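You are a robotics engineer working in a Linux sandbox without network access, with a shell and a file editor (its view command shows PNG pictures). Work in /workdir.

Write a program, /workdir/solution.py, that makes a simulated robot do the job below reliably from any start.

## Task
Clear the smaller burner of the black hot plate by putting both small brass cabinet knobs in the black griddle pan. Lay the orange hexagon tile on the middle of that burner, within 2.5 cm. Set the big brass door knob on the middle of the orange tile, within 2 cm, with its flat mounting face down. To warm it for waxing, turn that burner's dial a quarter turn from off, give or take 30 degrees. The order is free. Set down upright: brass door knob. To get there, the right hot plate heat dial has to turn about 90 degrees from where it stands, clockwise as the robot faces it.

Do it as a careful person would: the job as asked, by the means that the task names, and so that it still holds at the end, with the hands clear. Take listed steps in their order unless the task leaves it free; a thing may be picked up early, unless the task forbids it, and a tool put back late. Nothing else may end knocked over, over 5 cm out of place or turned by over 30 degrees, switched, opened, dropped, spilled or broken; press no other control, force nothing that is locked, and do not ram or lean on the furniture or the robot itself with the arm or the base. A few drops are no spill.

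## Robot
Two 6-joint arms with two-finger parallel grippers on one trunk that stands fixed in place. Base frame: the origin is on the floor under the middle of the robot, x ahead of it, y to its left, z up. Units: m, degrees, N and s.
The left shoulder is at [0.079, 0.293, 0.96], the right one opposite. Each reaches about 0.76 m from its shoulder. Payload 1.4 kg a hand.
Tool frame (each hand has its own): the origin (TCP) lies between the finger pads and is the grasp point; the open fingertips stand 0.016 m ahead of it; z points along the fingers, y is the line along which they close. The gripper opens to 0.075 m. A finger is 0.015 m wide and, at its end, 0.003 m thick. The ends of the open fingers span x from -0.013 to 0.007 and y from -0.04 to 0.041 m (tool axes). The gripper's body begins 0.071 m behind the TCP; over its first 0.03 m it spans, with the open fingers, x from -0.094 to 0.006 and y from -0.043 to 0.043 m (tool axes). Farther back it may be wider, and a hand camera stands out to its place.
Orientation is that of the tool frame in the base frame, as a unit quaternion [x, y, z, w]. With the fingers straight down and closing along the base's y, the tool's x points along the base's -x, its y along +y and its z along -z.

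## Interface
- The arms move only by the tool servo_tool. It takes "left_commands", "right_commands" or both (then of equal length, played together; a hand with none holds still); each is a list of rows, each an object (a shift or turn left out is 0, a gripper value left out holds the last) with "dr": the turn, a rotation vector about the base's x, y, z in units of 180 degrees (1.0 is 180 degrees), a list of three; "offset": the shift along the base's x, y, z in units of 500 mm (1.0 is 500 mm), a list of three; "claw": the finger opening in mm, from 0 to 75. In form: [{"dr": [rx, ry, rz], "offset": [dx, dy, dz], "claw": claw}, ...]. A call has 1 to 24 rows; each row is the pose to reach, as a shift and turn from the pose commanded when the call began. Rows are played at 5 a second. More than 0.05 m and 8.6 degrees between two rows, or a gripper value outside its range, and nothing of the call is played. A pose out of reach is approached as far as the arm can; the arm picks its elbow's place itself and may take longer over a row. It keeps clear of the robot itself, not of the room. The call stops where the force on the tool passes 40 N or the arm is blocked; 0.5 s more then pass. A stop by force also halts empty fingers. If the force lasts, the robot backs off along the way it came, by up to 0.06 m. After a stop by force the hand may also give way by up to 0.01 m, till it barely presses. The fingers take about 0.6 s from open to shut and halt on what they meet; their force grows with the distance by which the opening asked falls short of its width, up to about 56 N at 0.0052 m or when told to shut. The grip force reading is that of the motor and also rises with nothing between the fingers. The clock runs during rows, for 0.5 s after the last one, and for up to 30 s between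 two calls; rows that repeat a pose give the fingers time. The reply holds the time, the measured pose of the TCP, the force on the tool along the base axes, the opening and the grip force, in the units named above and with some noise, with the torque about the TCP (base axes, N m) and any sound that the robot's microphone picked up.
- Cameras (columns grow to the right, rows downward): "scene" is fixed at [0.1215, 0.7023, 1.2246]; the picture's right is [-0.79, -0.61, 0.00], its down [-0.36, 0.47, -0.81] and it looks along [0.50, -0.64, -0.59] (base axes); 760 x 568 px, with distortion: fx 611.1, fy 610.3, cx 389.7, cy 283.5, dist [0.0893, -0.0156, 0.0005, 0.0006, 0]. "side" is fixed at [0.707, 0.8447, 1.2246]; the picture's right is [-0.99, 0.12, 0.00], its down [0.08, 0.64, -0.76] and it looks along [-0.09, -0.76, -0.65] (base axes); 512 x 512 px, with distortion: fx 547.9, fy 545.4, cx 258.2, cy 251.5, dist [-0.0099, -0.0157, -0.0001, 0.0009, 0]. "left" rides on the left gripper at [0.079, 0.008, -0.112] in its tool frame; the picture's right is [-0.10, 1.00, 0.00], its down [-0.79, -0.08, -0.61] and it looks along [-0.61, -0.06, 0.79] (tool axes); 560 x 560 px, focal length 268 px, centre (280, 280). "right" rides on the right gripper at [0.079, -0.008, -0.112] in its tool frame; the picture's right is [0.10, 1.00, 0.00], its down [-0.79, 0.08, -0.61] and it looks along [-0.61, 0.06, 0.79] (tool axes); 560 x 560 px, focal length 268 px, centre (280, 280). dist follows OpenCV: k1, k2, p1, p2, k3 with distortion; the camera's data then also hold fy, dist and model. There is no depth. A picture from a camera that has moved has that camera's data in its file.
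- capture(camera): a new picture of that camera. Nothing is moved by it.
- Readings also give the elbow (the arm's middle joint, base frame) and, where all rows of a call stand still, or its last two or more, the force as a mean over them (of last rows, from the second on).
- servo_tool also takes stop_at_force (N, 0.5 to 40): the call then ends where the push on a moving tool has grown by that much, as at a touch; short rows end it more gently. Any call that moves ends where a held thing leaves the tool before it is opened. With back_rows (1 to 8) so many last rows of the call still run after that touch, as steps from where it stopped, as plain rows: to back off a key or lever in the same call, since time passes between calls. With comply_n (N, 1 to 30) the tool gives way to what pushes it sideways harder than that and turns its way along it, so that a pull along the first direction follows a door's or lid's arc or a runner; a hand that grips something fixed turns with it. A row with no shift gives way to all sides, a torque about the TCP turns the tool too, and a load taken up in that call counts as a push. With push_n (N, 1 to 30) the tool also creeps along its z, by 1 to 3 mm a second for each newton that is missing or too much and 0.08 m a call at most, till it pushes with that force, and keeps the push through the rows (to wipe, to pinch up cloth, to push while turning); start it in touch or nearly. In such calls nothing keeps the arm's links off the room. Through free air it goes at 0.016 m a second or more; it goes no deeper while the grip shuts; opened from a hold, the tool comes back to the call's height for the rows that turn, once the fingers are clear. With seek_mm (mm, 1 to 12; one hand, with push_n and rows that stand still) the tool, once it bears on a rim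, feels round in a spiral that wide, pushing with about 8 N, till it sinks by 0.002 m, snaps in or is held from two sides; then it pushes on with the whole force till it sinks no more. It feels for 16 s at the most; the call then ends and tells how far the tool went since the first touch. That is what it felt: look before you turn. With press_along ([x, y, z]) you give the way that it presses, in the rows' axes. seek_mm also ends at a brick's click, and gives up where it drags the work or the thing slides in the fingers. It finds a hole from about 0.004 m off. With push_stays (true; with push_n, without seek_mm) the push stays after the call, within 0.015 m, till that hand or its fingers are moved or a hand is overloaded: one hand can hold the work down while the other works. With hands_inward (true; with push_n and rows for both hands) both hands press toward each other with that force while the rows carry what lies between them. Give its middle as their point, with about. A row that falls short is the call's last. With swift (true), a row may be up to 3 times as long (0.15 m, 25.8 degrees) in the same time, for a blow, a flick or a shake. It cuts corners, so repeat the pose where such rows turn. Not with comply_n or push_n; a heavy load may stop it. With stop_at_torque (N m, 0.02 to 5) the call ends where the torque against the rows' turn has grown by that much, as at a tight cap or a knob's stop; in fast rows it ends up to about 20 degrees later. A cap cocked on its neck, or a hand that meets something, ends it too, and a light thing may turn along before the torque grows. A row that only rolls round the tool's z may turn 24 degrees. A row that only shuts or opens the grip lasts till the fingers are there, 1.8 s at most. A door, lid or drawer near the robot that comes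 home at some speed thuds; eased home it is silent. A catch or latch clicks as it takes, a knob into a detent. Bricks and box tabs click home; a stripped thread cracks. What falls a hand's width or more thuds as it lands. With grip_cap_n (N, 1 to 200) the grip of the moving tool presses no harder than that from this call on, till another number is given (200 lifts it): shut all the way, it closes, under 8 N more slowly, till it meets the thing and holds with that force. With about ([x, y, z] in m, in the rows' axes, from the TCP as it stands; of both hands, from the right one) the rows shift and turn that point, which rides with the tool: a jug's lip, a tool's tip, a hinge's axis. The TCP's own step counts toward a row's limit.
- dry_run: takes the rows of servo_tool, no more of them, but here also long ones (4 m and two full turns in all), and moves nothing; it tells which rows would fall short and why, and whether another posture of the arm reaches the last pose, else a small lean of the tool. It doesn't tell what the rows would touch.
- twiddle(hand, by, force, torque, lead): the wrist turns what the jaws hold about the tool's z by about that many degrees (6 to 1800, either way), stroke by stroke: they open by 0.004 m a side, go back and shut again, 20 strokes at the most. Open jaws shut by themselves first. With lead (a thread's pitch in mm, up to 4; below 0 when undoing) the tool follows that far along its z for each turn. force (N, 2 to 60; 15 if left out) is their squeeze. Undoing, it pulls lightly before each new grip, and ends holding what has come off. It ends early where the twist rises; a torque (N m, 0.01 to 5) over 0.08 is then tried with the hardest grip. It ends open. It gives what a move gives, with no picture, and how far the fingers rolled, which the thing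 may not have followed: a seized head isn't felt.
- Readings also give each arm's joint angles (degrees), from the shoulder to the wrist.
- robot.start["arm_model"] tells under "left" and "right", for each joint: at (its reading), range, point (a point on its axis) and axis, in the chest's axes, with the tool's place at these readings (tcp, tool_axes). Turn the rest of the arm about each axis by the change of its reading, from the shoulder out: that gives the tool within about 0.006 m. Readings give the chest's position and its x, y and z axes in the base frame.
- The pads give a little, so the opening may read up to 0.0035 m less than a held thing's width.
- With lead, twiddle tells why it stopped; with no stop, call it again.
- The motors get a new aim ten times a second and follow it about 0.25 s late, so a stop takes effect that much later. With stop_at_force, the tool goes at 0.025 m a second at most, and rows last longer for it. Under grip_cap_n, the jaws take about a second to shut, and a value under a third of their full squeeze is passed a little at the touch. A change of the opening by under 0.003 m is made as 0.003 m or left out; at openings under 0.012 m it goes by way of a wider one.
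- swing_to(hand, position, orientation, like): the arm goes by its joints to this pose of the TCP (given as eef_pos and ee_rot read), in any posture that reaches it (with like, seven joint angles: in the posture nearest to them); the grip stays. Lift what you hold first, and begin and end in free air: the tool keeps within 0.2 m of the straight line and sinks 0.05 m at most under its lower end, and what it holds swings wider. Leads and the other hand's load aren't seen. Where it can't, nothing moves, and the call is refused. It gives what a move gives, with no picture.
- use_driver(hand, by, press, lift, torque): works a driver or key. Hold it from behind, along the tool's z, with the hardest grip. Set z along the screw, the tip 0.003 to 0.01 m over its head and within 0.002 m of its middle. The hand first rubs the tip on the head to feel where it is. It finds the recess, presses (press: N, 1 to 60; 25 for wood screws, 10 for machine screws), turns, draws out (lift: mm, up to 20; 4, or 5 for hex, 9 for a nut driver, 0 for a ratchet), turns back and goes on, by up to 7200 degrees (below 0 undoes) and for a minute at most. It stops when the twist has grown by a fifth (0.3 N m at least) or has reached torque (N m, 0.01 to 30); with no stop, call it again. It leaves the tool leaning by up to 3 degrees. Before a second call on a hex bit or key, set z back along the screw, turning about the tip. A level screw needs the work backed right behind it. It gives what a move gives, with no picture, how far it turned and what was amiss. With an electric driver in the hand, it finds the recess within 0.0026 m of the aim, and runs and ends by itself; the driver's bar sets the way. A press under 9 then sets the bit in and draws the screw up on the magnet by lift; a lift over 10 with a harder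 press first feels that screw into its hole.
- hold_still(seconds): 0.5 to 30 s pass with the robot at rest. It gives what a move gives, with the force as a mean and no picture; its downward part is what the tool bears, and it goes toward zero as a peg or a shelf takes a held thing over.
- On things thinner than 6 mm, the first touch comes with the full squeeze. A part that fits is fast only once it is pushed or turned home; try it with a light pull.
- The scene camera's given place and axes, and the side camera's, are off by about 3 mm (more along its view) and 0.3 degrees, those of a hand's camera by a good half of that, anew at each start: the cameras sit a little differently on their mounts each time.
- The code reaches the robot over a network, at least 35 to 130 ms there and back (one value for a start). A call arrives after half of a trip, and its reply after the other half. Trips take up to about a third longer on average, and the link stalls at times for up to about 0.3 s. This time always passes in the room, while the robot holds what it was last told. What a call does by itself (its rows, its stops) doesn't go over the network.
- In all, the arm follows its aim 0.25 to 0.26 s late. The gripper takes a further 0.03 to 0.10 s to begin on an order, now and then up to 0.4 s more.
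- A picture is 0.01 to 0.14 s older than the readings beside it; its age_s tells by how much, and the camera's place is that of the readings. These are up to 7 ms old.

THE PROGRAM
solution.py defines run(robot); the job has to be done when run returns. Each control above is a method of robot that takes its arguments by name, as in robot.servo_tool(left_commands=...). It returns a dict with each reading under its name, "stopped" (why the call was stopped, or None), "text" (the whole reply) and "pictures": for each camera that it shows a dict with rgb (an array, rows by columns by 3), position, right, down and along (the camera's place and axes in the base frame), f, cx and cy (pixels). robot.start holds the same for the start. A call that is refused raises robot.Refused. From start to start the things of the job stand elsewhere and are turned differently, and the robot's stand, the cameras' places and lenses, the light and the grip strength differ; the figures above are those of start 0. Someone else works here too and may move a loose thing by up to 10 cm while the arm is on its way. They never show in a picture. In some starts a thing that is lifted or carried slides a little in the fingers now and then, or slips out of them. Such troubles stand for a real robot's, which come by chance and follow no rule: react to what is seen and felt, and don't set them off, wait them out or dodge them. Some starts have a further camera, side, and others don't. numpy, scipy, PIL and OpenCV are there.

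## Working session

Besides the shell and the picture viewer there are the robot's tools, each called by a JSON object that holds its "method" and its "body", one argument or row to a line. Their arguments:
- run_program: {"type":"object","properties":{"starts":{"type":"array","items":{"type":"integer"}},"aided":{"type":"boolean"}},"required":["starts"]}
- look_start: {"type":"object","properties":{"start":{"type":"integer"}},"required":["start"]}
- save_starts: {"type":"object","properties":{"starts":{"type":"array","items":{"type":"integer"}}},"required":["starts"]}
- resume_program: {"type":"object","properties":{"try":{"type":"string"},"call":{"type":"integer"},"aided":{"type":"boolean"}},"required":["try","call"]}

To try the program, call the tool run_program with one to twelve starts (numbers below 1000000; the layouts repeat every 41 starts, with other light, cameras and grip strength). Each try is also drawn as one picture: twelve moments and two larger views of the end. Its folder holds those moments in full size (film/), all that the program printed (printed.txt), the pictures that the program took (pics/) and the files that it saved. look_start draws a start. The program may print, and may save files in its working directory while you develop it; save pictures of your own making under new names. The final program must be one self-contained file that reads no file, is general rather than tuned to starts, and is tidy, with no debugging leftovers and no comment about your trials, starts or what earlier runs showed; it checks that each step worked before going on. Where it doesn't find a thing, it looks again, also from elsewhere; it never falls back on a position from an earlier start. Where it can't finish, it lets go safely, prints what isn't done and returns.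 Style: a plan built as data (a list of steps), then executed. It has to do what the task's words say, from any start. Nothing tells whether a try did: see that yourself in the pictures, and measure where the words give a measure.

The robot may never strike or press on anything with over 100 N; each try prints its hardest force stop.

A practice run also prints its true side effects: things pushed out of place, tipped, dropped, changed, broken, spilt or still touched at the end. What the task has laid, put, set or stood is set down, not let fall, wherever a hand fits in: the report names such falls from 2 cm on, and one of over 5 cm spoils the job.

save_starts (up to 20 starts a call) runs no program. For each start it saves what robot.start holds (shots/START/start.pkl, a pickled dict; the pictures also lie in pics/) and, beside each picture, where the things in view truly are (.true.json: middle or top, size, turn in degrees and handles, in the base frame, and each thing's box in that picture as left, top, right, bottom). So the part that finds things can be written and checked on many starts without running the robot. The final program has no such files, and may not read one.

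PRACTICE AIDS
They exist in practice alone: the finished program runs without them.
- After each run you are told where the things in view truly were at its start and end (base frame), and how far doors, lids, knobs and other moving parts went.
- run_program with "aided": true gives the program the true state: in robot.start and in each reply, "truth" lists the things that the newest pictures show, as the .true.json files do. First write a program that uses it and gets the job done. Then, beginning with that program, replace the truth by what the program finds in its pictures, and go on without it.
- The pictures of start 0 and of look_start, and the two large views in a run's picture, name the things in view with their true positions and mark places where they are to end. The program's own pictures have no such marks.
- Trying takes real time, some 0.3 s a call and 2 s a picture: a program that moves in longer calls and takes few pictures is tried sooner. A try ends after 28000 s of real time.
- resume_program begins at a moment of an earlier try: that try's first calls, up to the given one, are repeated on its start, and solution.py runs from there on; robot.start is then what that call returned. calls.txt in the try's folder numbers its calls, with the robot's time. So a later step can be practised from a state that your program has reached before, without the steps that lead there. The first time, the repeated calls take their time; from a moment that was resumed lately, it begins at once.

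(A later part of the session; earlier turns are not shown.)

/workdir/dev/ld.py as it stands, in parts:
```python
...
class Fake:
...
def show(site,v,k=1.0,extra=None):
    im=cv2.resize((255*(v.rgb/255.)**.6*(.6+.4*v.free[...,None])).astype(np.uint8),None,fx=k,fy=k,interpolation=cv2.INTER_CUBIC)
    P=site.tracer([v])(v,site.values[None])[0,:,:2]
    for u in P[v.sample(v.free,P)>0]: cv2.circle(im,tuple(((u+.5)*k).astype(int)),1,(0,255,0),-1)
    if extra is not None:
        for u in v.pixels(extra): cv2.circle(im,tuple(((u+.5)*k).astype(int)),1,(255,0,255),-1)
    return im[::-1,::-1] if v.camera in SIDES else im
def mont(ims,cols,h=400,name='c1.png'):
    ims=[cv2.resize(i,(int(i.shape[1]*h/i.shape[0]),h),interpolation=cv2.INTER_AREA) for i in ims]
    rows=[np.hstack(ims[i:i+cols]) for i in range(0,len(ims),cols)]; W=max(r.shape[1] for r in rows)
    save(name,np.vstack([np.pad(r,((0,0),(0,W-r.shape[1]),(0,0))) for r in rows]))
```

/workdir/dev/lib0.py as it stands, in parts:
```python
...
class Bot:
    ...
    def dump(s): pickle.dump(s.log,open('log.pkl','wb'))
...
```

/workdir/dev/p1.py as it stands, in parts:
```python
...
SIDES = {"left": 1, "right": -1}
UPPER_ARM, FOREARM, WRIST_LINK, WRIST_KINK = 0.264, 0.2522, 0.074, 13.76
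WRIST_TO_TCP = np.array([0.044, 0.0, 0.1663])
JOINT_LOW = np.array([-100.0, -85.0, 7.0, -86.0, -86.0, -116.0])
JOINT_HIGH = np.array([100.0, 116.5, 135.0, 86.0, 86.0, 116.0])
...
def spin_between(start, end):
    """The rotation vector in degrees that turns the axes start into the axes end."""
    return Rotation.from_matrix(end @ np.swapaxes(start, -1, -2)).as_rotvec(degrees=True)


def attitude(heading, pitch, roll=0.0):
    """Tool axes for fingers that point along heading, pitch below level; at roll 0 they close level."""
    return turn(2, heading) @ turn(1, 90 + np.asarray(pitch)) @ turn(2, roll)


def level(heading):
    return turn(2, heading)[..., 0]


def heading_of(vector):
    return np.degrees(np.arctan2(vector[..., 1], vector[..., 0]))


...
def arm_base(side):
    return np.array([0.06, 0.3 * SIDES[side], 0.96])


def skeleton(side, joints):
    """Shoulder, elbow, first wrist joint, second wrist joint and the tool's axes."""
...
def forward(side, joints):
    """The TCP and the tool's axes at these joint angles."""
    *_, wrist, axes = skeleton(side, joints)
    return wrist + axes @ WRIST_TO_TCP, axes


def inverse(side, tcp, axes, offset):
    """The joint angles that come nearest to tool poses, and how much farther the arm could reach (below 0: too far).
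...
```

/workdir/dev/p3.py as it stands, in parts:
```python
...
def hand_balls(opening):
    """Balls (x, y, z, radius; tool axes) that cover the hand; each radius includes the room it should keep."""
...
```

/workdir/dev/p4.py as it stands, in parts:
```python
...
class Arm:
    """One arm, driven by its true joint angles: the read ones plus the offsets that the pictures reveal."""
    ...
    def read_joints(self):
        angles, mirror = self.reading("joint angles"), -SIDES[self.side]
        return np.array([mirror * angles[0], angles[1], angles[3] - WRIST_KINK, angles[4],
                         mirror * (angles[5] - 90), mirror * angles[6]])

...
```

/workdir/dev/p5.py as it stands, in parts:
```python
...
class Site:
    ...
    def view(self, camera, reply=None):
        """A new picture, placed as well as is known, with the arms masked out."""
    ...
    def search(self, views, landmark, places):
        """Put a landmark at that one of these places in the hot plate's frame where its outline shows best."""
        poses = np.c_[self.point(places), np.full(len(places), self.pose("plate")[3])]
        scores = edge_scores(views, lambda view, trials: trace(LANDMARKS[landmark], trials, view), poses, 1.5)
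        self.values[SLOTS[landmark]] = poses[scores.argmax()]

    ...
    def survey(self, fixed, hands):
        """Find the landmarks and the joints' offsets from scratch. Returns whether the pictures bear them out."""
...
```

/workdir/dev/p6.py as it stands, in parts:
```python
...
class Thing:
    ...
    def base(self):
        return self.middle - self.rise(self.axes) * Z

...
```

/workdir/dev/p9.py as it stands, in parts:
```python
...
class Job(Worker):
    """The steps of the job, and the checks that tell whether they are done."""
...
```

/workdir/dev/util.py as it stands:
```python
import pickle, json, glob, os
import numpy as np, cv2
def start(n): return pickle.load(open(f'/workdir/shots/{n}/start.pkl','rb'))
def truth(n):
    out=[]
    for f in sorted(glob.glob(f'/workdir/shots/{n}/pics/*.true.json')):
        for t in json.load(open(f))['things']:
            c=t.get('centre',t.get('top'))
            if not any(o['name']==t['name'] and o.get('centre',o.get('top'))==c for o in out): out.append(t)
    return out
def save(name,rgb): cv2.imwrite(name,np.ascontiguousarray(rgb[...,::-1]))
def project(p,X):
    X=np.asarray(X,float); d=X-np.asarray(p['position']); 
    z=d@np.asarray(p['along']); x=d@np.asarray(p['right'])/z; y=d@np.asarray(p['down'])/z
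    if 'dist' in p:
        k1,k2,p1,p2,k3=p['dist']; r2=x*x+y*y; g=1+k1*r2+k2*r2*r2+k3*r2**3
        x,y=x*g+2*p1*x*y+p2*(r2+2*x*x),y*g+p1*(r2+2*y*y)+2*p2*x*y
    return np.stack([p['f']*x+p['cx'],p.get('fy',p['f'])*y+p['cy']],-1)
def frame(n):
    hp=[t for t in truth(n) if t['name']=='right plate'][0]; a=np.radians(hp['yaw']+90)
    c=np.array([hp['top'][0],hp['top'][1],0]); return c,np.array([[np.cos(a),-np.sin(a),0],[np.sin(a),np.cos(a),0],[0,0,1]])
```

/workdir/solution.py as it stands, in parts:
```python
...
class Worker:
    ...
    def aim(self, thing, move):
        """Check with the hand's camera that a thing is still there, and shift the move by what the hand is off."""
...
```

View /workdir/dev/c1.png

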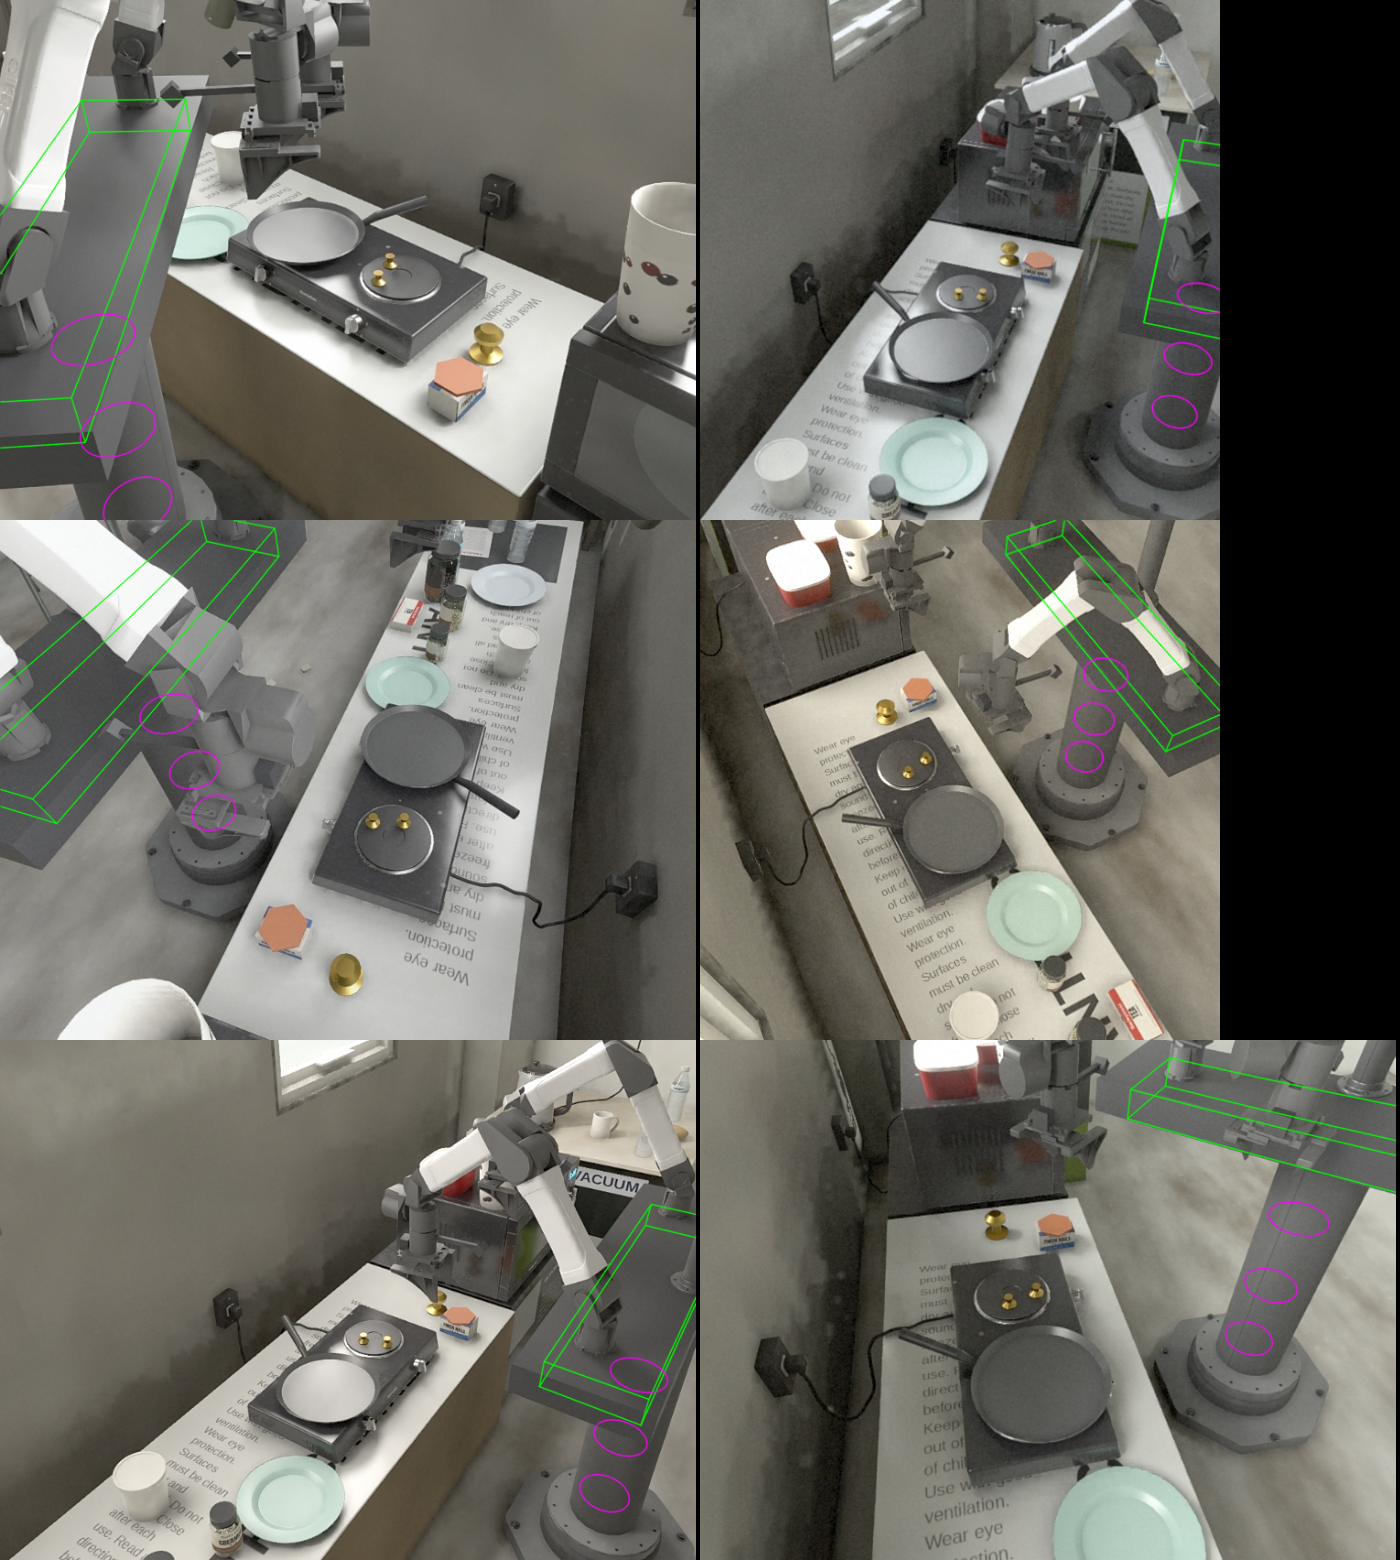

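```bash
cd /workdir/dev && cat p1.py p2.py p3.py p4.py > ../solution.py && cat >> ../solution.py <<'E'
import pickle
def run(robot):
    rng = np.random.default_rng(0); out = []
    for side in ('right', 'left'):
        arm = Arm(robot, side); n = 0
        while n < (330 if side == 'right' else 70):
            tcp = np.array([rng.uniform(.05, .45), SIDES[side] * rng.uniform(-.15, .6), rng.uniform(.46, .9)])
            b = heading_of(tcp - arm_base(side))
            axes = attitude(b + rng.uniform(-60, 60), rng.uniform(10, 100), rng.choice([0, 0, 90, -90, rng.uniform(-100, 100)]))
            way = np.array([1, 0, 0.]) if rng.random() < .5 else level(b)
            tcps = tcp + np.linspace(.2, 0, 20)[:, None] * way
            q, spare = inverse(side, tcps, np.array([axes] * 20), np.zeros(6))
            ok = (spare > 0.002) & (q > JOINT_LOW).all(1) & (q < JOINT_HIGH + [0, 0, 25, 0, 0, 0]).all(1)
            if not ok[:8].all(): continue
            q = q[:ok.argmin() if not ok.all() else 20]
            q = np.r_[np.linspace(arm.read_joints(), q[0], 6)[1:-1], q]
            P, R = forward(side, q)
            rows = [{"offset": ((p - arm.aim[0]) / 0.5).tolist(), "dr": (spin_between(arm.aim[1], r) / 180).tolist()} for p, r in zip(P, R)]
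            try: r = robot.dry_run(**{side + '_commands': rows})
            except robot.Refused as e: print('refused', e); n += 1; continue
            if n < 8: print(r['text'][:600])
            out.append((side, q, r['text'])); n += 1
    pickle.dump(out, open('probe.pkl', 'wb'))
E
```

```text
(no output)
```

{"method": "run_program", "body": {
  "starts": [12],
  "aided": true
}}

```text
start 12: the program ran to its end; ended at 21 s after 400 calls; force stops 0; side effects: none; picture: runs/019_start12/film.png
truly, at the start (base frame, m): cabinet knob middle [0.54, 0.18, 0.527], turned -180.0 degrees; griddle pan middle [0.636, 0.367, 0.537], turned -30.0 degrees; cabinet knob middle [0.6, 0.2, 0.527], turned -180.0 degrees; hexagon floor tile middle [0.45, -0.07, 0.493], turned 180.0 degrees; right plate top [0.59, 0.165, 0.515], turned -90.0 degrees; brass door knob middle [0.565, -0.063, 0.472], turned 58.0 degrees; right hot plate heat dial middle [0.449, 0.165, 0.479], turned to 210.0 degrees (shut 210.0, open 0.0); soda cup middle [0.48, -0.325, 0.815], turned 180.0 degrees; finish nail box middle [0.45, -0.07, 0.465], turned 180.0 degrees; left hot plate heat dial middle [0.449, 0.415, 0.479], turned to 210.0 degrees (shut 210.0, open 0.0); hot plate middle [0.585, 0.29, 0.477], turned -90.0 degrees; takeout box middle [0.65, -0.36, 0.77], turned -90.0 degrees; microwave door middle [0.398, -0.464, 0.591], turned to 0.0 degrees (shut 0.0, open 100.0)
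truly, at the end (base frame, m): cabinet knob middle [0.54, 0.18, 0.527], turned -180.0 degrees; griddle pan middle [0.636, 0.367, 0.537], turned -30.0 degrees; cabinet knob middle [0.6, 0.2, 0.527], turned -180.0 degrees; hexagon floor tile middle [0.45, -0.07, 0.493], turned 180.0 degrees; right plate top [0.59, 0.165, 0.515], turned -90.0 degrees; brass door knob middle [0.565, -0.063, 0.472], turned 58.0 degrees; right hot plate heat dial middle [0.449, 0.165, 0.479], turned to 210.0 degrees (shut 210.0, open 0.0); soda cup middle [0.48, -0.325, 0.815], turned 180.0 degrees; finish nail box middle [0.45, -0.07, 0.465], turned 180.0 degrees; left hot plate heat dial middle [0.449, 0.415, 0.479], turned to 210.0 degrees (shut 210.0, open 0.0); hot plate middle [0.585, 0.29, 0.477], turned -90.0 degrees; takeout box middle [0.65, -0.36, 0.77], turned -90.0 degrees; microwave door middle [0.398, -0.464, 0.591], turned to 0.0 degrees (shut 0.0, open 100.0)
truly, parts that move: right hot plate heat dial turns from 210 (shut) to 0 (open) degrees: 210 at the start, 210 to 210 on the way, 210 at the end; left hot plate heat dial turns from 210 (shut) to 0 (open) degrees: 210 at the start, 210 to 210 on the way, 210 at the end; microwave door turns from 0 (shut) to 100 (open) degrees: 0 at the start, 0 to 0 on the way, 0 at the end
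(row 20: the arm would meet the robot's body; short by 0.011 m and 0.0 degrees; no clear posture reaches the last pose from here; it does with the tool turned by [3.0, 22.0, -20.0] degrees about the base axes)
every row is in reach
every row is in reach
every row is in reach
right hand would fall short: row 12, 13, 14, 15, 16, 17, 18, 19, 20, 21, 22, 23, 24 (row 12: the arm would meet the robot's body; short by 0.01 m and 0.0 degrees; no clear posture reaches the last pose from here)
every row is in reach
right hand would fall short: row 21, 22, 23, 24 (row 21: the arm would meet the robot's body; short by 0.008 m and 0.0 degrees; no clear posture reaches the last pose from here; it does with the tool turned by [10.0, 25.0, 14.0] degrees about the base axes)
right hand would fall short: row 22, 23, 24 (row 22: the arm would meet the robot's body; short by 0.012 m and 0.0 degrees; no clear posture reaches the last pose from here; it does with the tool turned by [-22.0, 20.0, 0.0] degrees about the base axes)
left hand would fall short: row 5, 6, 7, 8, 9, 10, 11, 12, 13, 14, 15, 16, 17, 18, 19, 20, 21, 22, 23, 24 (row 5: the arm would meet the other arm; short by 0.067 m and 10.0 degrees; no clear posture reaches the last pose from here)
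every row is in reach
every row is in reach
left hand would fall short: row 5, 6, 7, 8, 9, 10, 11, 17, 18, 19, 20, 21, 22, 23, 24 (row 5: the arm would meet the other arm; short by 0.067 m and 13.0 degrees; no clear posture reaches the last pose from here; it does with the tool turned by [-7.0, 28.0, -8.0] degrees about the base axes)
left hand would fall short: row 4, 5, 6, 7, 8, 9, 10, 11, 12, 13, 14, 15, 16, 17, 18, 19, 20, 21, 22, 23, 24 (row 4: the arm would meet the other arm; short by 0.104 m and 28.0 degrees; another posture of the arm reaches the last pose)
left hand would fall short: row 12, 13, 14, 15, 16, 17, 18, 19, 20, 21, 22, 23 (row 12: the arm would meet the robot's body; short by 0.014 m and 0.0 degrees; no clear posture reaches the last pose from here)
left hand would fall short: row 12, 13, 14 (row 12: the arm would meet the robot's body; short by 0.01 m and 0.0 degrees; no clear posture reaches the last pose from here; it does with the tool turned by [-21.0, 2.0, -21.0] degrees about the base axes)
left hand would fall short: row 11, 12, 13, 14, 15, 16, 17, 18, 19, 20, 21, 22 (row 11: the arm would meet the robot's body; short by 0.006 m and 0.0 degrees; no clear posture reaches the last pose from here)
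```

```bash
cd /workdir/dev && cp ../runs/019_start12/probe.pkl . && cat > b3.py <<'E'
from ld import *
import pickle,re,collections
from scipy.optimize import minimize, least_squares
D=pickle.load(open('probe.pkl','rb')); why=collections.Counter(); free=[]; hit=[]
for side,q,t in D:
    m=re.search(r'\(row (\d+): ([^;]*); short by ([\d.]+)',t)
    mir=np.array([-1,1,1,1,-1,-1]) if side=='left' else 1
    q=q*mir
    if not m: free+=list(q[4:]); continue
    why[m[2]]+=1; k=int(m[1])-1
    free+=list(q[4:k])
    if 'body' in m[2] and k>=5: hit.append((q[k-1]+q[k])/2)
print(why,len(free),len(hit)); free=np.array(free); hit=np.array(hit)
def parts(q):
    sh,el,wr,kn,ax=skeleton('right',q); tcp=kn+ax@WRIST_TO_TCP
    T=lambda v: tcp+ax@np.array(v)
    return dict(elbow=el,fa1=el+(wr-el)/3,fa2=el+(wr-el)*2/3,wrist=wr,kn=kn,body=T([-.044,0,-.09]),b1=T([-.044,.043,-.08]),b2=T([-.044,-.043,-.08]),cam=T([.086,0,-.122]),tip=T([0,0,.016]),up=(sh+el)/2)
def beam(p,x1,hy,z0,z1):
    o=np.abs(p-[x1-.2,0,(z0+z1)/2])-[.2,hy,(z1-z0)/2]; return np.linalg.norm(np.maximum(o,0),axis=-1)+np.minimum(o.max(-1),0)
def col(p,R): return np.hypot(np.hypot(p[:,0],p[:,1])-R,np.maximum(p[:,2]-.8,0))
for nm,f in (('beam',lambda p:beam(p,.15,.43,.78,.84)),('col',lambda p:col(p,.08))):
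    H=parts(hit); F=parts(free)
    print(nm)
    for k in H: print('  ',k,'free min',np.sort(f(F[k]))[[0,2,5,20]]*1e3,'hit',np.sort(f(H[k]))[[0,2,5,10,20,40]]*1e3)
pickle.dump((free,hit),open('probe2.pkl','wb'))
E
OMP_NUM_THREADS=1 python b3.py
```

```text
Counter({"the arm would meet the robot's body": 173, 'the arm would meet the other arm': 18}) 5667 149
beam
   elbow free min [ 73.4  80.   93.7 109.3] hit [ 71.5 132.9 176.2 189.7 224.3 267.3]
   fa1 free min [55.4 60.1 61.9 69.9] hit [ 56.2  71.3 107.2 115.7 147.3 190.9]
   fa2 free min [23.2 30.3 34.6 45.2] hit [ 33.6  45.2  57.8  67.4  86.2 112.4]
   wrist free min [42.9 45.3 45.8 51.2] hit [39.9 41.5 42.6 47.1 51.7 61.5]
   kn free min [41.4 49.5 51.2 60.1] hit [36.6 44.2 48.4 60.6 68.7 85.6]
   body free min [49.2 55.8 59.7 74.3] hit [48.5 52.9 64.  70.9 84.6 99.7]
   b1 free min [14.6 29.8 31.  46.7] hit [  9.3  29.2  31.   45.8  64.1 101.7]
   b2 free min [34.7 36.4 41.  60.8] hit [ 31.1  34.8  47.   70.6  87.8 114.7]
   cam free min [ 7.8 10.9 12.7 18.4] hit [ 7.9 11.9 15.2 19.2 26.6 38.5]
   tip free min [22.5 23.5 25.7 43.1] hit [ 23.5  27.   44.   49.4  77.8 111.3]
   up free min [62.6 64.7 74.3 79.4] hit [ 65.2 104.8 107.  128.4 152.1 184.3]
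col
   elbow free min [170.5 175.8 182.2 195.8] hit [168.2 213.4 270.6 297.1 342.6 389.7]
   fa1 free min [152.9 153.2 153.5 164.1] hit [150.9 162.3 214.4 244.6 280.  333.8]
   fa2 free min [133.6 137.3 141.7 149.4] hit [132.8 141.  169.4 185.8 220.5 288. ]
   wrist free min [131.8 133.3 138.6 147. ] hit [129.8 138.8 142.3 152.8 178.2 240.3]
   kn free min [129.5 137.6 141.2 153.1] hit [124.6 137.4 139.3 151.4 184.2 212.3]
   body free min [122.3 132.8 143.3 150.2] hit [117.  137.6 144.6 166.2 178.4 212.6]
   b1 free min [ 86.6 102.6 107.3 128.3] hit [ 81.4 100.  119.1 130.8 148.  192.7]
   b2 free min [141.8 142.2 143.5 157.6] hit [143.3 151.6 177.3 190.4 205.5 231.1]
   cam free min [65.8 68.2 75.4 85.9] hit [ 79.   94.3 108.8 116.2 137.3 184.1]
   tip free min [ 33.5  34.2  37.  105.4] hit [102.5 109.1 129.6 149.3 165.8 219.7]
   up free min [192.4 196.  199.1 205.8] hit [191.3 214.6 249.1 254.3 282.5 314.3]
```

```bash
cd /workdir/dev && cat > b4.py <<'E'
from ld import *
import pickle
from scipy.optimize import differential_evolution, minimize
free,hit=pickle.load(open('probe2.pkl','rb'))
def pts(q):
    sh,el,wr,kn,ax=skeleton('right',q); tcp=kn+ax@WRIST_TO_TCP
    T=lambda v: tcp+ax@np.array(v)
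    return np.stack([el,el+(wr-el)/3,el+(wr-el)*2/3,wr,kn,(wr+kn)/2,T([-.044,0,-.13]),T([-.044,0,-.09]),T([.086,0,-.122]),T([0,0,0])],1)
H,F=pts(hit),pts(free)
def box(p,c,h):
    o=np.abs(p-c)-h; return np.linalg.norm(np.maximum(o,0),axis=-1)+np.minimum(o.max(-1),0)
def d(P,v,kind):
    x1,hy,z0,z1,a,b=v[:6]; r=v[6:][[0,1,1,2,3,3,4,4,5,6]]
    B=box(P,[x1-.2,0,(z0+z1)/2],[.2,hy,(z1-z0)/2])
    C=box(P,[a-.3,0,.3],[.3,b,.5]) if kind=='box' else np.hypot(np.hypot(P[...,0]-b,P[...,1])-a,np.maximum(P[...,2]-.8,0))
    return (np.minimum(B,C)-r).min(1),(np.minimum(B,C)-r).argmin(1),(B-r).min(1)<(C-r).min(1)
for kind in('box','cyl'):
    def loss(v):
        h=d(H,v,kind)[0]; f=d(F,v,kind)[0]
        return np.sqrt(h**2+.002**2).sum()+np.maximum(-f,0).sum()+abs(v[11]-.025)*3
    best=None
    for s in range(3):
        v=np.r_[.15,.43,.78,.84,.15,.15 if kind=='box' else 0,.06,.04,.045,.045,.045,.025,.02]+np.random.default_rng(s).normal(size=13)*.005*s
        r=minimize(loss,v,method='Powell',options=dict(maxfev=4000))
        if best is None or r.fun<best.fun: best=r
    h,k,b=d(H,best.x,kind); f=d(F,best.x,kind)[0]
    print(kind,best.fun,best.x*1e3); print(np.percentile(h,[0,5,25,50,75,95,100])*1e3,np.sort(f)[:8]*1e3); print(np.bincount(k[b],minlength=10),np.bincount(k[~b],minlength=10))
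    for i in np.argsort(-h)[:6]: print('   ',round(h[i]*1e3),k[i],b[i],hit[i],H[i,k[i]]*1e3)
E
OMP_NUM_THREADS=1 python b4.py
```

```text
box 1.5213803372807935 [  153.2   423.9   794.3   857.8  5237.6   152.2    67.6    34.9    53.2 -4089.8    56.3    22.3    29.5]
[-20.7  -7.9  -2.9   1.8   7.3  31.5  71.9] [-15.4  -8.8  -8.6  -8.6  -8.1  -8.   -8.   -8. ]
[ 1  0  3 58  0  0 13 16 42 16] [0 0 0 0 0 0 0 0 0 0]
    72 9 True [-39.6 -10.9 128.6  47.  -38.6   2.4] [ 246.3 -317.7  897.9]
    45 9 True [  8.7 -16.  123.8  54.3   0.5   7.2] [ 218.7 -271.5  893.8]
    40 7 True [ 55.   44.1  98.6   1.6 -42.7 -59.3] [249.7  61.6 828.4]
    36 7 True [ 55.5  40.8 101.    5.1 -36.1 -59.2] [245.7  49.7 833.9]
    36 7 True [ 50.4  43.9 114.1 -24.3 -51.4 -50.8] [245.   17.7 813.9]
    34 7 True [  56.3    4.6  135.1  -15.9  -10.9 -101.7] [217.4 -38.4 921. ]
cyl 1.5205045741886842 [  152.8   423.7   794.7   857.3  2742.5  2590.2    67.9    35.2    53.7 -4140.9    56.7    22.7    30. ]
[-20.8  -8.   -2.7   1.8   7.3  31.5  71.8] [-15.5  -8.9  -8.7  -8.7  -8.1  -8.1  -8.1  -8.1]
[ 1  0  3 58  0  0 13 16 42 16] [0 0 0 0 0 0 0 0 0 0]
    72 9 True [-39.6 -10.9 128.6  47.  -38.6   2.4] [ 246.3 -317.7  897.9]
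    45 9 True [  8.7 -16.  123.8  54.3   0.5   7.2] [ 218.7 -271.5  893.8]
    40 7 True [ 55.   44.1  98.6   1.6 -42.7 -59.3] [249.7  61.6 828.4]
    36 7 True [ 55.5  40.8 101.    5.1 -36.1 -59.2] [245.7  49.7 833.9]
    35 7 True [ 50.4  43.9 114.1 -24.3 -51.4 -50.8] [245.   17.7 813.9]
    34 7 True [  56.3    4.6  135.1  -15.9  -10.9 -101.7] [217.4 -38.4 921. ]
```

```bash
cd /workdir/dev && cat > b5.py <<'E'
from ld import *
import json
for f in sorted(glob.glob('/workdir/runs/017_start12/pics/07[0-9]_right.json'))+sorted(glob.glob('/workdir/runs/017_start12/pics/09[0-3]_right.json')):
    p=json.load(open(f)); A=np.transpose([p['right'],p['down'],p['along']]); M=np.transpose([[0.10,1.00,0.00],[-0.79,0.08,-0.61],[-0.61,0.06,0.79]]); R=Rotation.from_matrix(A@np.linalg.inv(M)).as_matrix()
    tcp=p['position']-R@[0.079,-0.008,-0.112]; q,sp=inverse('right',tcp,R,np.zeros(6)); print(f[-14:],tcp*1e3,q,[np.round(x*1e3) for x in skeleton('right',q)[1:4]], np.round(np.array(p['position'])*1e3))
E
python b5.py
```

```text
072_right.json [470.9 -69.2 544.1] [30.6 84.1 58.9  5.9 11.4 32. ] [array([ 303., -156.,  987.]), array([434., -79., 786.]), array([453., -68., 715.])] [357. -71. 621.]
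076_right.json [473.1 -68.3 578.5] [30.5 77.7 63.3  7.8 11.4 31.9] [array([ 299., -159., 1016.]), array([436., -78., 820.]), array([455., -67., 750.])] [359. -70. 655.]
093_right.json [362.  -82.6 601.2] [ 60.9  92.4  97.7 -78.9  56.1 -54.7] [array([198., -52., 949.]), array([176., -91., 701.]), array([206., -38., 658.])] [ 256. -162.  638.]
```

```bash
cd /workdir/dev && ls ../runs/017_start3/pics | grep png | head -8 | tr '\n' ' '; cat > rp.py <<'E'
from ld import *
import json
def pic(run,name):
    p=json.load(open(f'/workdir/runs/{run}/pics/{name}.json')); p['rgb']=cv2.imread(f'/workdir/runs/{run}/pics/{name}.png')[...,::-1]; return p
def hand_reply(base,side,p):
    """a reply with the arm where that picture was taken"""
    r=dict(base); p0=base['pictures'][side]; R0=Rotation.from_quat(base[side+'_ee_rot']).as_matrix(); t0=np.array(base[side+'_eef_pos'])
    A=lambda p: Rotation.from_matrix(np.transpose([p['right'],p['down'],p['along']])).as_matrix()
    R=A(p)@A(p0).T@R0; t=p['position']-R@R0.T@(p0['position']-t0); q=inverse(side,t,R,np.zeros(6))[0]; m=-SIDES[side]
    r[side+'_eef_pos']=t; r[side+'_ee_rot']=Rotation.from_matrix(R).as_quat(); r[side+'_joint angles']=[m*q[0],q[1],0,q[2]+WRIST_KINK,q[3],90+m*q[4],m*q[5]]
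    r['pictures']={side:p}; return r
E
cat > b6.py <<'E'
from rp import *
job=Job(Fake(3)); site=job.site; st=job.robot.start
fixed,hands=[site.view(c,st) for c in site.fixed],[site.view(s,st) for s in SIDES]
print(site.survey(fixed,hands),site.values[21:]); v0=site.values.copy()
ims=[]
for side,name in (('right','001_right'),('left','005_left')):
    r=hand_reply(st,side,pic('017_start3',name)); site.arms[side].reply=r; v=site.view(side,r); hands.insert(0,v); ims.append(show(site,v,1.3))
print(site.survey(fixed,hands),site.values[21:])
ims+=[show(site,v,1.3) for v in hands[1::-1]]
mont(ims,2,700)
E
OMP_NUM_THREADS=1 python b6.py
```

```text
000_left.png 000_right.png 000_scene.png 000_side.png 003_right.png 008_left.png 009_left.png 011_scene.png True [ 1.8  0.4 -0.3  1.8  2.2 -3.6 -0.8  0.7 -0.3  1.2 -0.7  2.3]Traceback (most recent call last):
  File "/workdir/dev/b6.py", line 7, in <module>
    r=hand_reply(st,side,pic('017_start3',name)); site.arms[side].reply=r; v=site.view(side,r); hands.insert(0,v); ims.append(show(site,v,1.3))
                         ~~~^^^^^^^^^^^^^^^^^^^
  File "/workdir/dev/rp.py", line 4, in pic
    p=json.load(open(f'/workdir/runs/{run}/pics/{name}.json')); p['rgb']=cv2.imread(f'/workdir/runs/{run}/pics/{name}.png')[...,::-1]; return p
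                ~~~~^^^^^^^^^^^^^^^^^^^^^^^^^^^^^^^^^^^^^^^^^
FileNotFoundError: [Errno 2] No such file or directory: '/workdir/runs/017_start3/pics/001_right.json'
```

View /workdir/dev/c1.png

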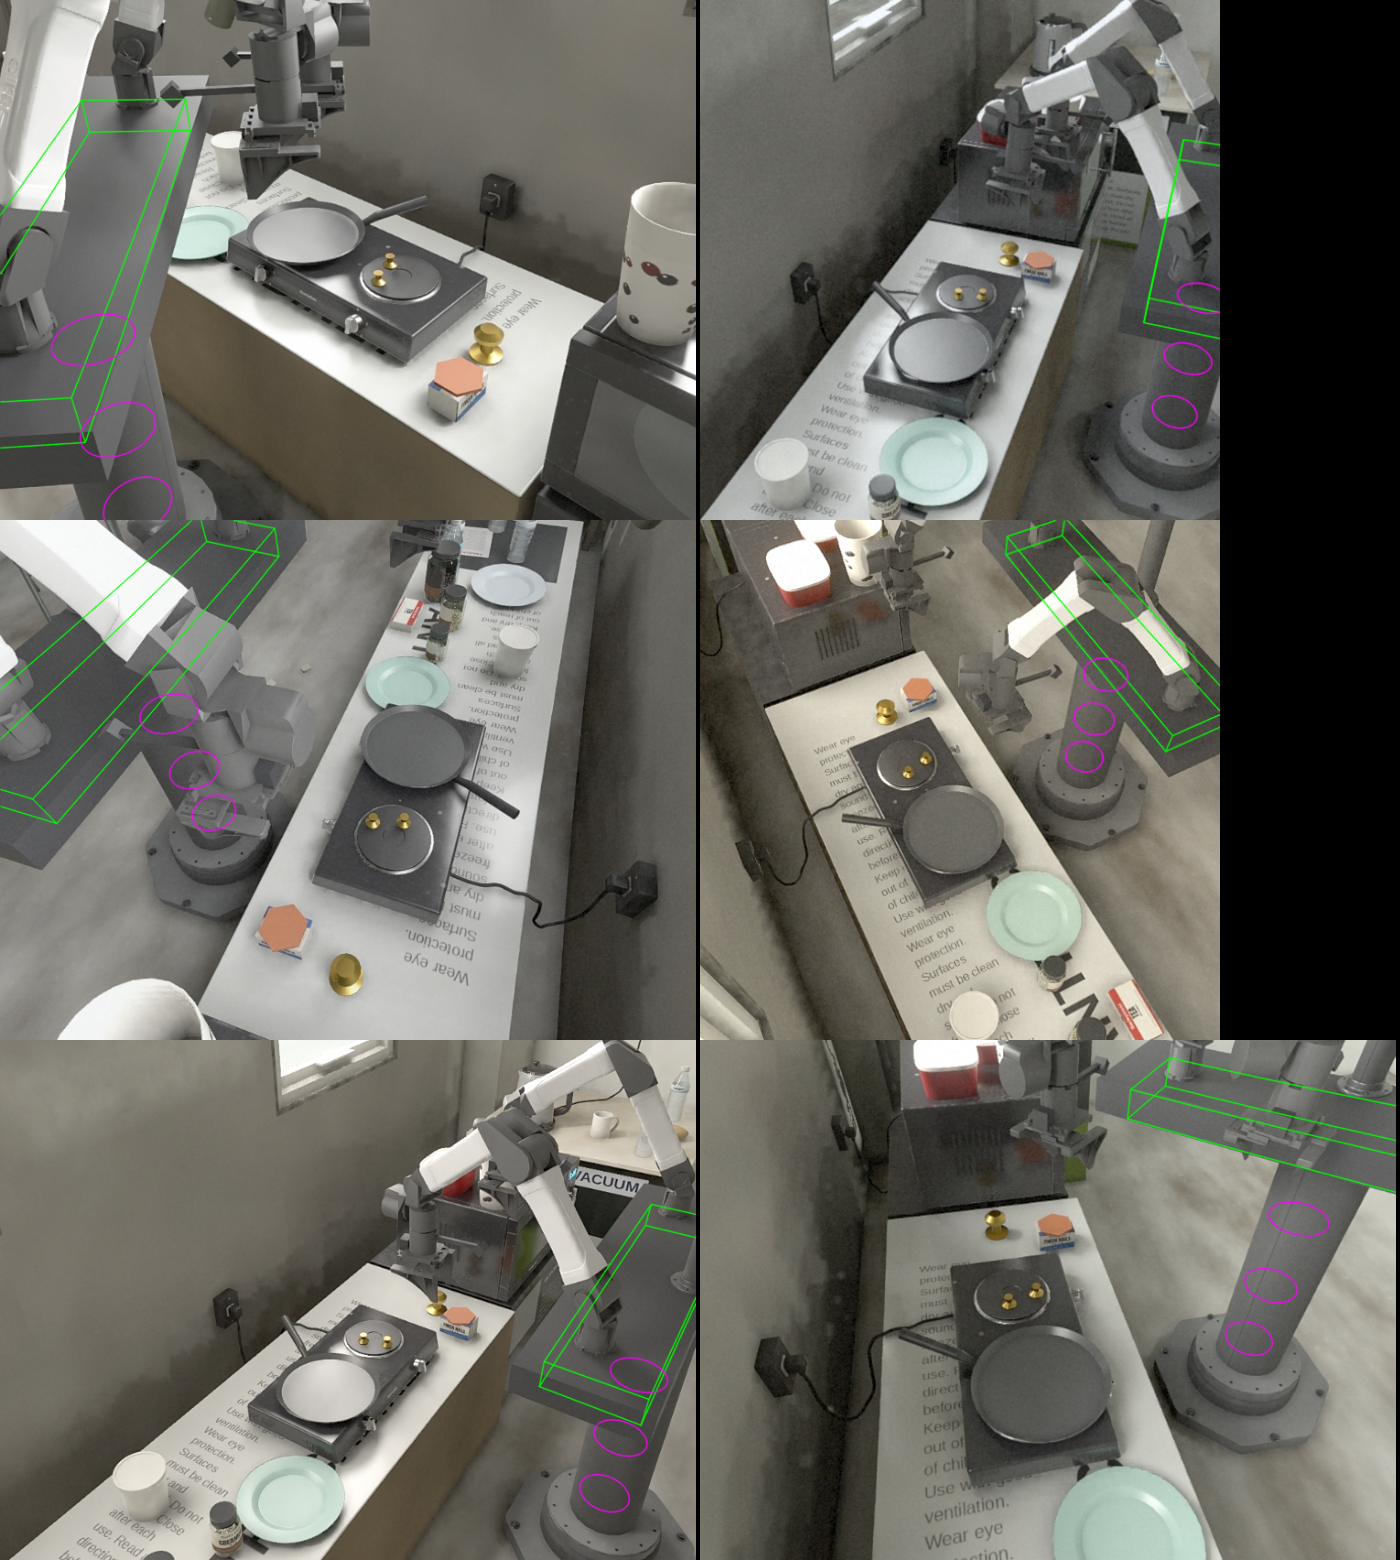

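```bash
cd /workdir/dev && sed -i 's/001_right/003_right/; s/005_left/008_left/; s/mont(ims,2,700)/mont(ims,2,520)/' b6.py && OMP_NUM_THREADS=1 python b6.py
```

```text
True [ 1.8  0.4 -0.3  1.8  2.2 -3.6 -0.8  0.7 -0.3  1.2 -0.7  2.3]
True [ 1.6  0.1  0.1  1.6  2.2 -3.9  1.4 -2.4 -0.6  2.3 -5.3  3.7]
```

View /workdir/dev/c1.png

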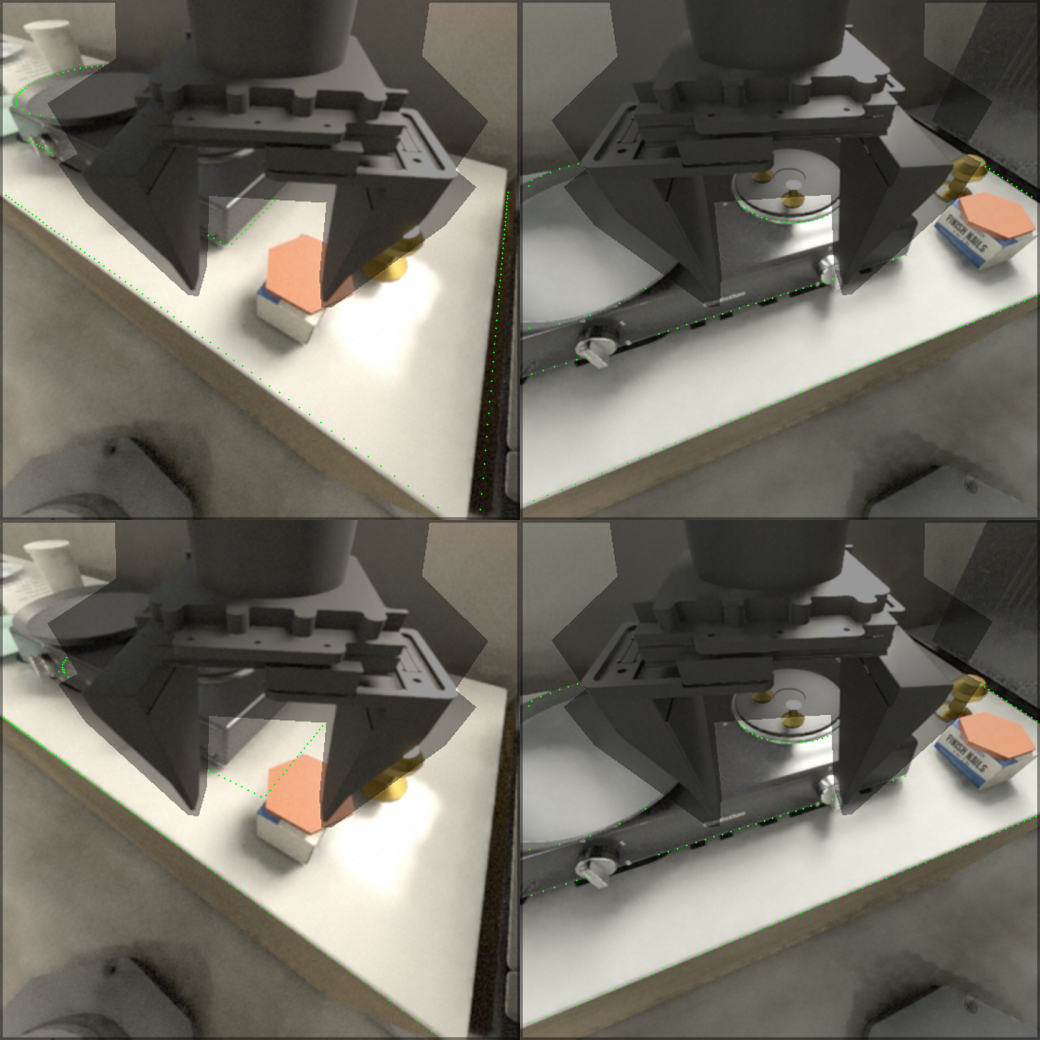

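```bash
cd /workdir/dev && cat > vv.py <<'E'
import sys,cv2,glob,numpy as np
run=glob.glob('/workdir/runs/'+sys.argv[1]+'*')[0]; S=int(sys.argv[2]); cols=int(sys.argv[3])
fs=[f'{run}/v{int(k):03d}.jpg' for k in sys.argv[4:]] or sorted(glob.glob(run+'/v*.jpg')); o=[]
for f in fs:
    im=cv2.resize(cv2.imread(f),(S,S),interpolation=cv2.INTER_AREA); cv2.putText(im,f[-8:-4],(4,16),0,.55,(0,255,255),1); o.append(im)
while len(o)%cols: o.append(o[0]*0)
cv2.imwrite('c1.png',np.vstack([np.hstack(o[i:i+cols]) for i in range(0,len(o),cols)]))
E
ls ../runs/017_start12/v*.jpg | xargs -n1 basename | tr '\n' ' '; python vv.py 017_start12 520 3 18 31 37 44 50 73
```

```text
v007.jpg v011.jpg v013.jpg v018.jpg v025.jpg v029.jpg v031.jpg v037.jpg v044.jpg v050.jpg v057.jpg v061.jpg v068.jpg v073.jpg v075.jpg v079.jpg v081.jpg v085.jpg v088.jpg v092.jpg v094.jpg v098.jpg v100.jpg 
```

View /workdir/dev/c1.png

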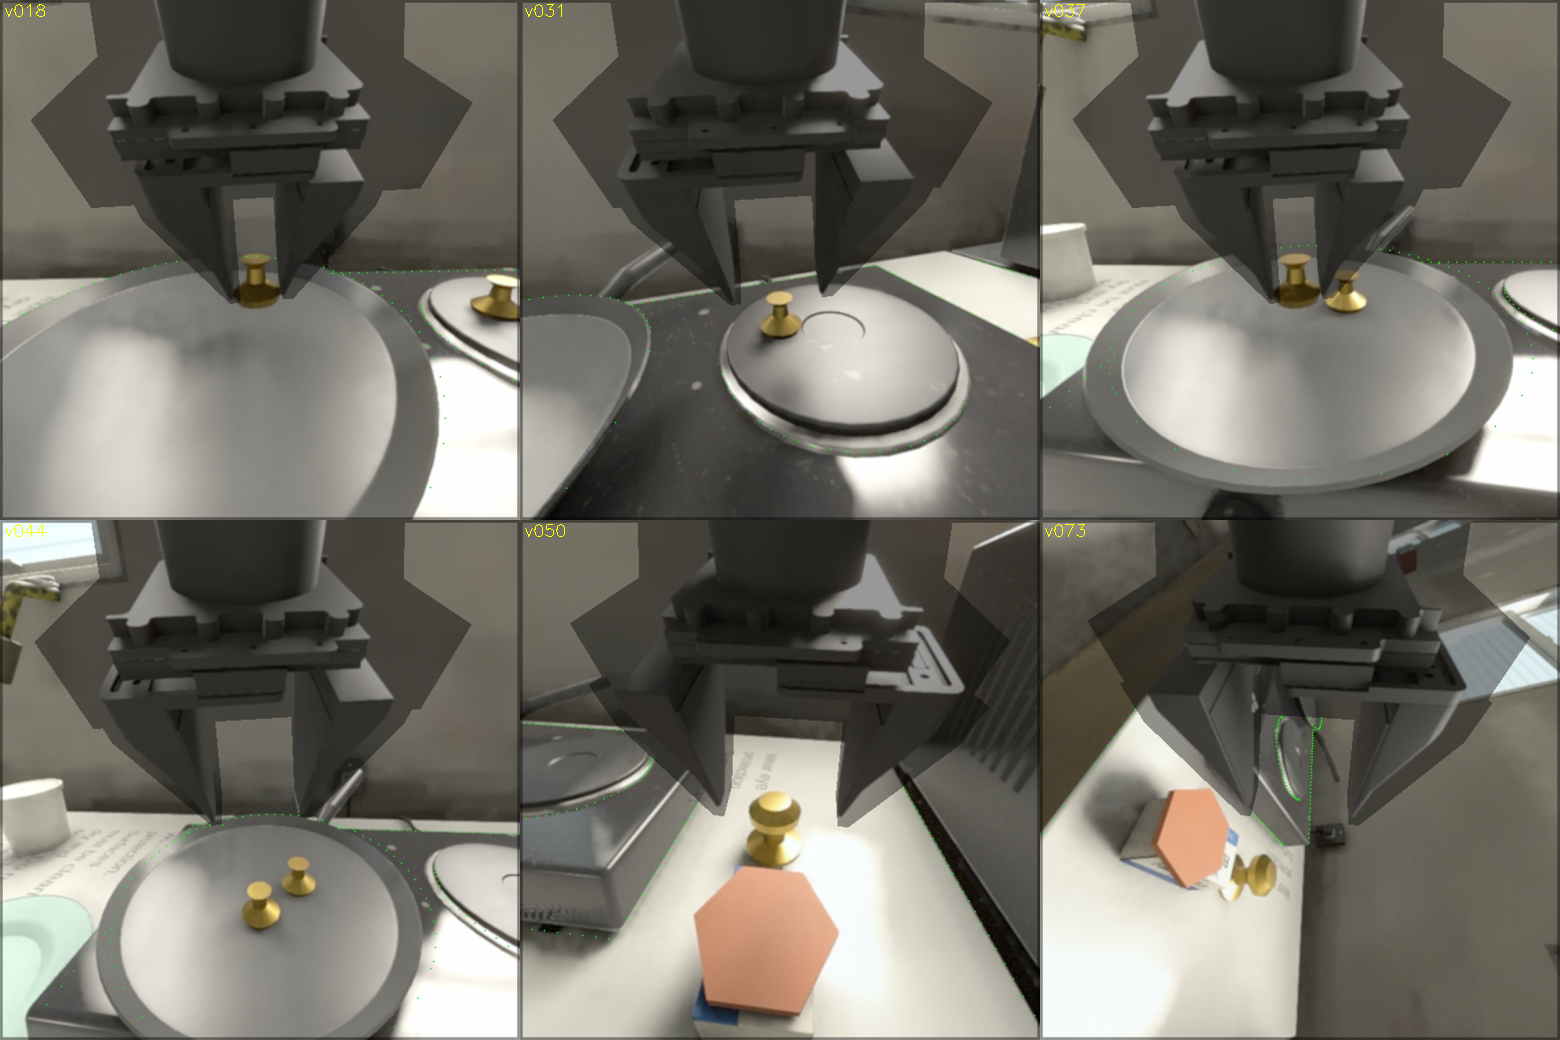

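```bash
cd /workdir/dev && cat > b7.py <<'E'
from ld import *
import pickle
from scipy.optimize import minimize
free,hit=pickle.load(open('probe2.pkl','rb')); balls=hand_balls(.075)
def pts(q):
    sh,el,wr,kn,ax=skeleton('right',q); tcp=kn+ax@WRIST_TO_TCP
    L=np.stack([el,el+(wr-el)*.25,el+(wr-el)*.5,el+(wr-el)*.75,wr,(wr+kn)/2],1)
    return np.concatenate([L,tcp[:,None]+balls[:,:3]@ax.transpose(0,2,1)],1)
H,F=pts(hit),pts(free); F=F[np.abs(F[...,0]).min(1)<.26]
def box(p,c,h):
    o=np.abs(p-c)-h; return np.linalg.norm(np.maximum(o,0),axis=-1)+np.minimum(o.max(-1),0)
def d(P,v):
    x1,hy,z0,z1=v[:4]; r=np.r_[v[4:][[0,1,1,1,2,3]],balls[:,3]+v[8]]
    B=box(P,[0,0,(z0+z1)/2],[x1,hy,(z1-z0)/2])-r; return B.min(1),B.argmin(1)
def loss(v): h=d(H,v)[0]; f=d(F,v)[0]; return np.minimum(np.sqrt(h**2+.002**2),.02).sum()+np.maximum(-f,0).sum()*.5+abs(v[0]-.15)*3
v=np.r_[.15,.42,.795,.857,.068,.036,.055,.05,.012]
v=minimize(loss,v,method='Powell',options=dict(maxfev=1500)).x; print(v*1e3)
h,k=d(H,v); f,kf=d(F,v); print(np.percentile(h,[0,5,25,50,75,90,95,100])*1e3,np.sort(f)[:8]*1e3,kf[np.argsort(f)[:8]]); print(np.bincount(np.minimum(k,7)))
for i in np.argsort(-h)[:14]: print('   ',round(h[i]*1e3),k[i],hit[i],H[i,k[i]]*1e3,'cam',H[i,6]*1e3,'wr',H[i,4]*1e3)
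E
OMP_NUM_THREADS=1 python b7.py
```

```text
[   150.     419.2    797.2    851.      70.8     42.5     57.5 -15990.7      8.2]
[-16.8  -7.6  -3.1   1.1   3.9   6.8   9.2  59.9] [-11.5  -7.9  -7.7  -6.8  -6.3  -4.9  -4.4  -4.2] [6 2 6 6 6 6 6 6]
[ 1  0  1  5 51  0 39 52]
    60 31 [  8.7 -16.  123.8  54.3   0.5   7.2] [ 212.8 -231.2  877.4] cam [ 124.1 -274.1 1009.3] wr [ 245.3 -271.5 1136.7]
    53 91 [-39.6 -10.9 128.6  47.  -38.6   2.4] [ 195.  -366.5  895.3] cam [ 131.4 -317.6  993.2] wr [ 208.9 -423.3 1101.8]
    25 61 [  5.5   4.3 139.1  25.7  -1.1   1.8] [ 186.3 -222.1  844.4] cam [ 113.7 -289.8  909.3] wr [ 249.4 -281.8 1020.7]
    13 8 [-80.   35.5 150.8 -61.3 -33.6  57.8] [ 176.9 -434.9  839.6] cam [ 196.2 -404.5  840.8] wr [  85.2 -443.4  924.2]
    12 6 [-34.5 -45.  151.7  19.6 -27.1 -28.6] [ 104.4 -373.3  892.1] cam [ 104.4 -373.3  892.1] wr [ 121.6 -342.4 1074.1]
    12 99 [-52.6  30.6 124.9  20.4  -1.5  99. ] [ 170.5 -427.3  790.6] cam [ 320.6 -427.8  841.2] wr [ 217.1 -505.8  957.8]
    12 65 [  56.3    4.6  135.1  -15.9  -10.9 -101.7] [172.  -49.  856.7] cam [334.4 -99.2 944.2] wr [ 173.6 -130.  1030.9]
    10 65 [ 55.   44.1  98.6   1.6 -42.7 -59.3] [171.1  69.2 837.2] cam [310.7 -32.4 755.1] wr [264.3  -7.9 949. ]
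    8 4 [-57.7  51.2 132.6 -61.   12.6 103. ] [ 171.8 -476.9  873.9] cam [ 332.7 -518.2  788.8] wr [ 171.8 -476.9  873.9]
    8 4 [-43.6  86.6 117.7 -78.8 -12.4  48.6] [ 190.3 -423.9  745.8] cam [ 260.8 -346.4  616.8] wr [ 190.3 -423.9  745.8]
    8 4 [-54.7  53.  131.2 -62.7  -6.2  -6.2] [ 182.6 -473.5  867.4] cam [ 170.9 -472.6  691.5] wr [ 182.6 -473.5  867.4]
    8 65 [ 50.4  43.9 114.1 -24.3 -51.4 -50.8] [168.8  30.8 832.1] cam [288.8 -67.3 720.2] wr [249.4 -70.7 916.4]
    7 6 [ -0.1  19.8 136.6  -6.7 -42.   24. ] [ 177.1 -231.2  874.9] cam [ 177.1 -231.2  874.9] wr [ 270.3 -300.3  977.4]
    7 63 [ 58.1  42.5 126.6 -40.8 -18.1  -0.1] [163.6  40.1 785.3] cam [ 162.3 -110.2  735.3] wr [190.1 -91.1 906.9]
```

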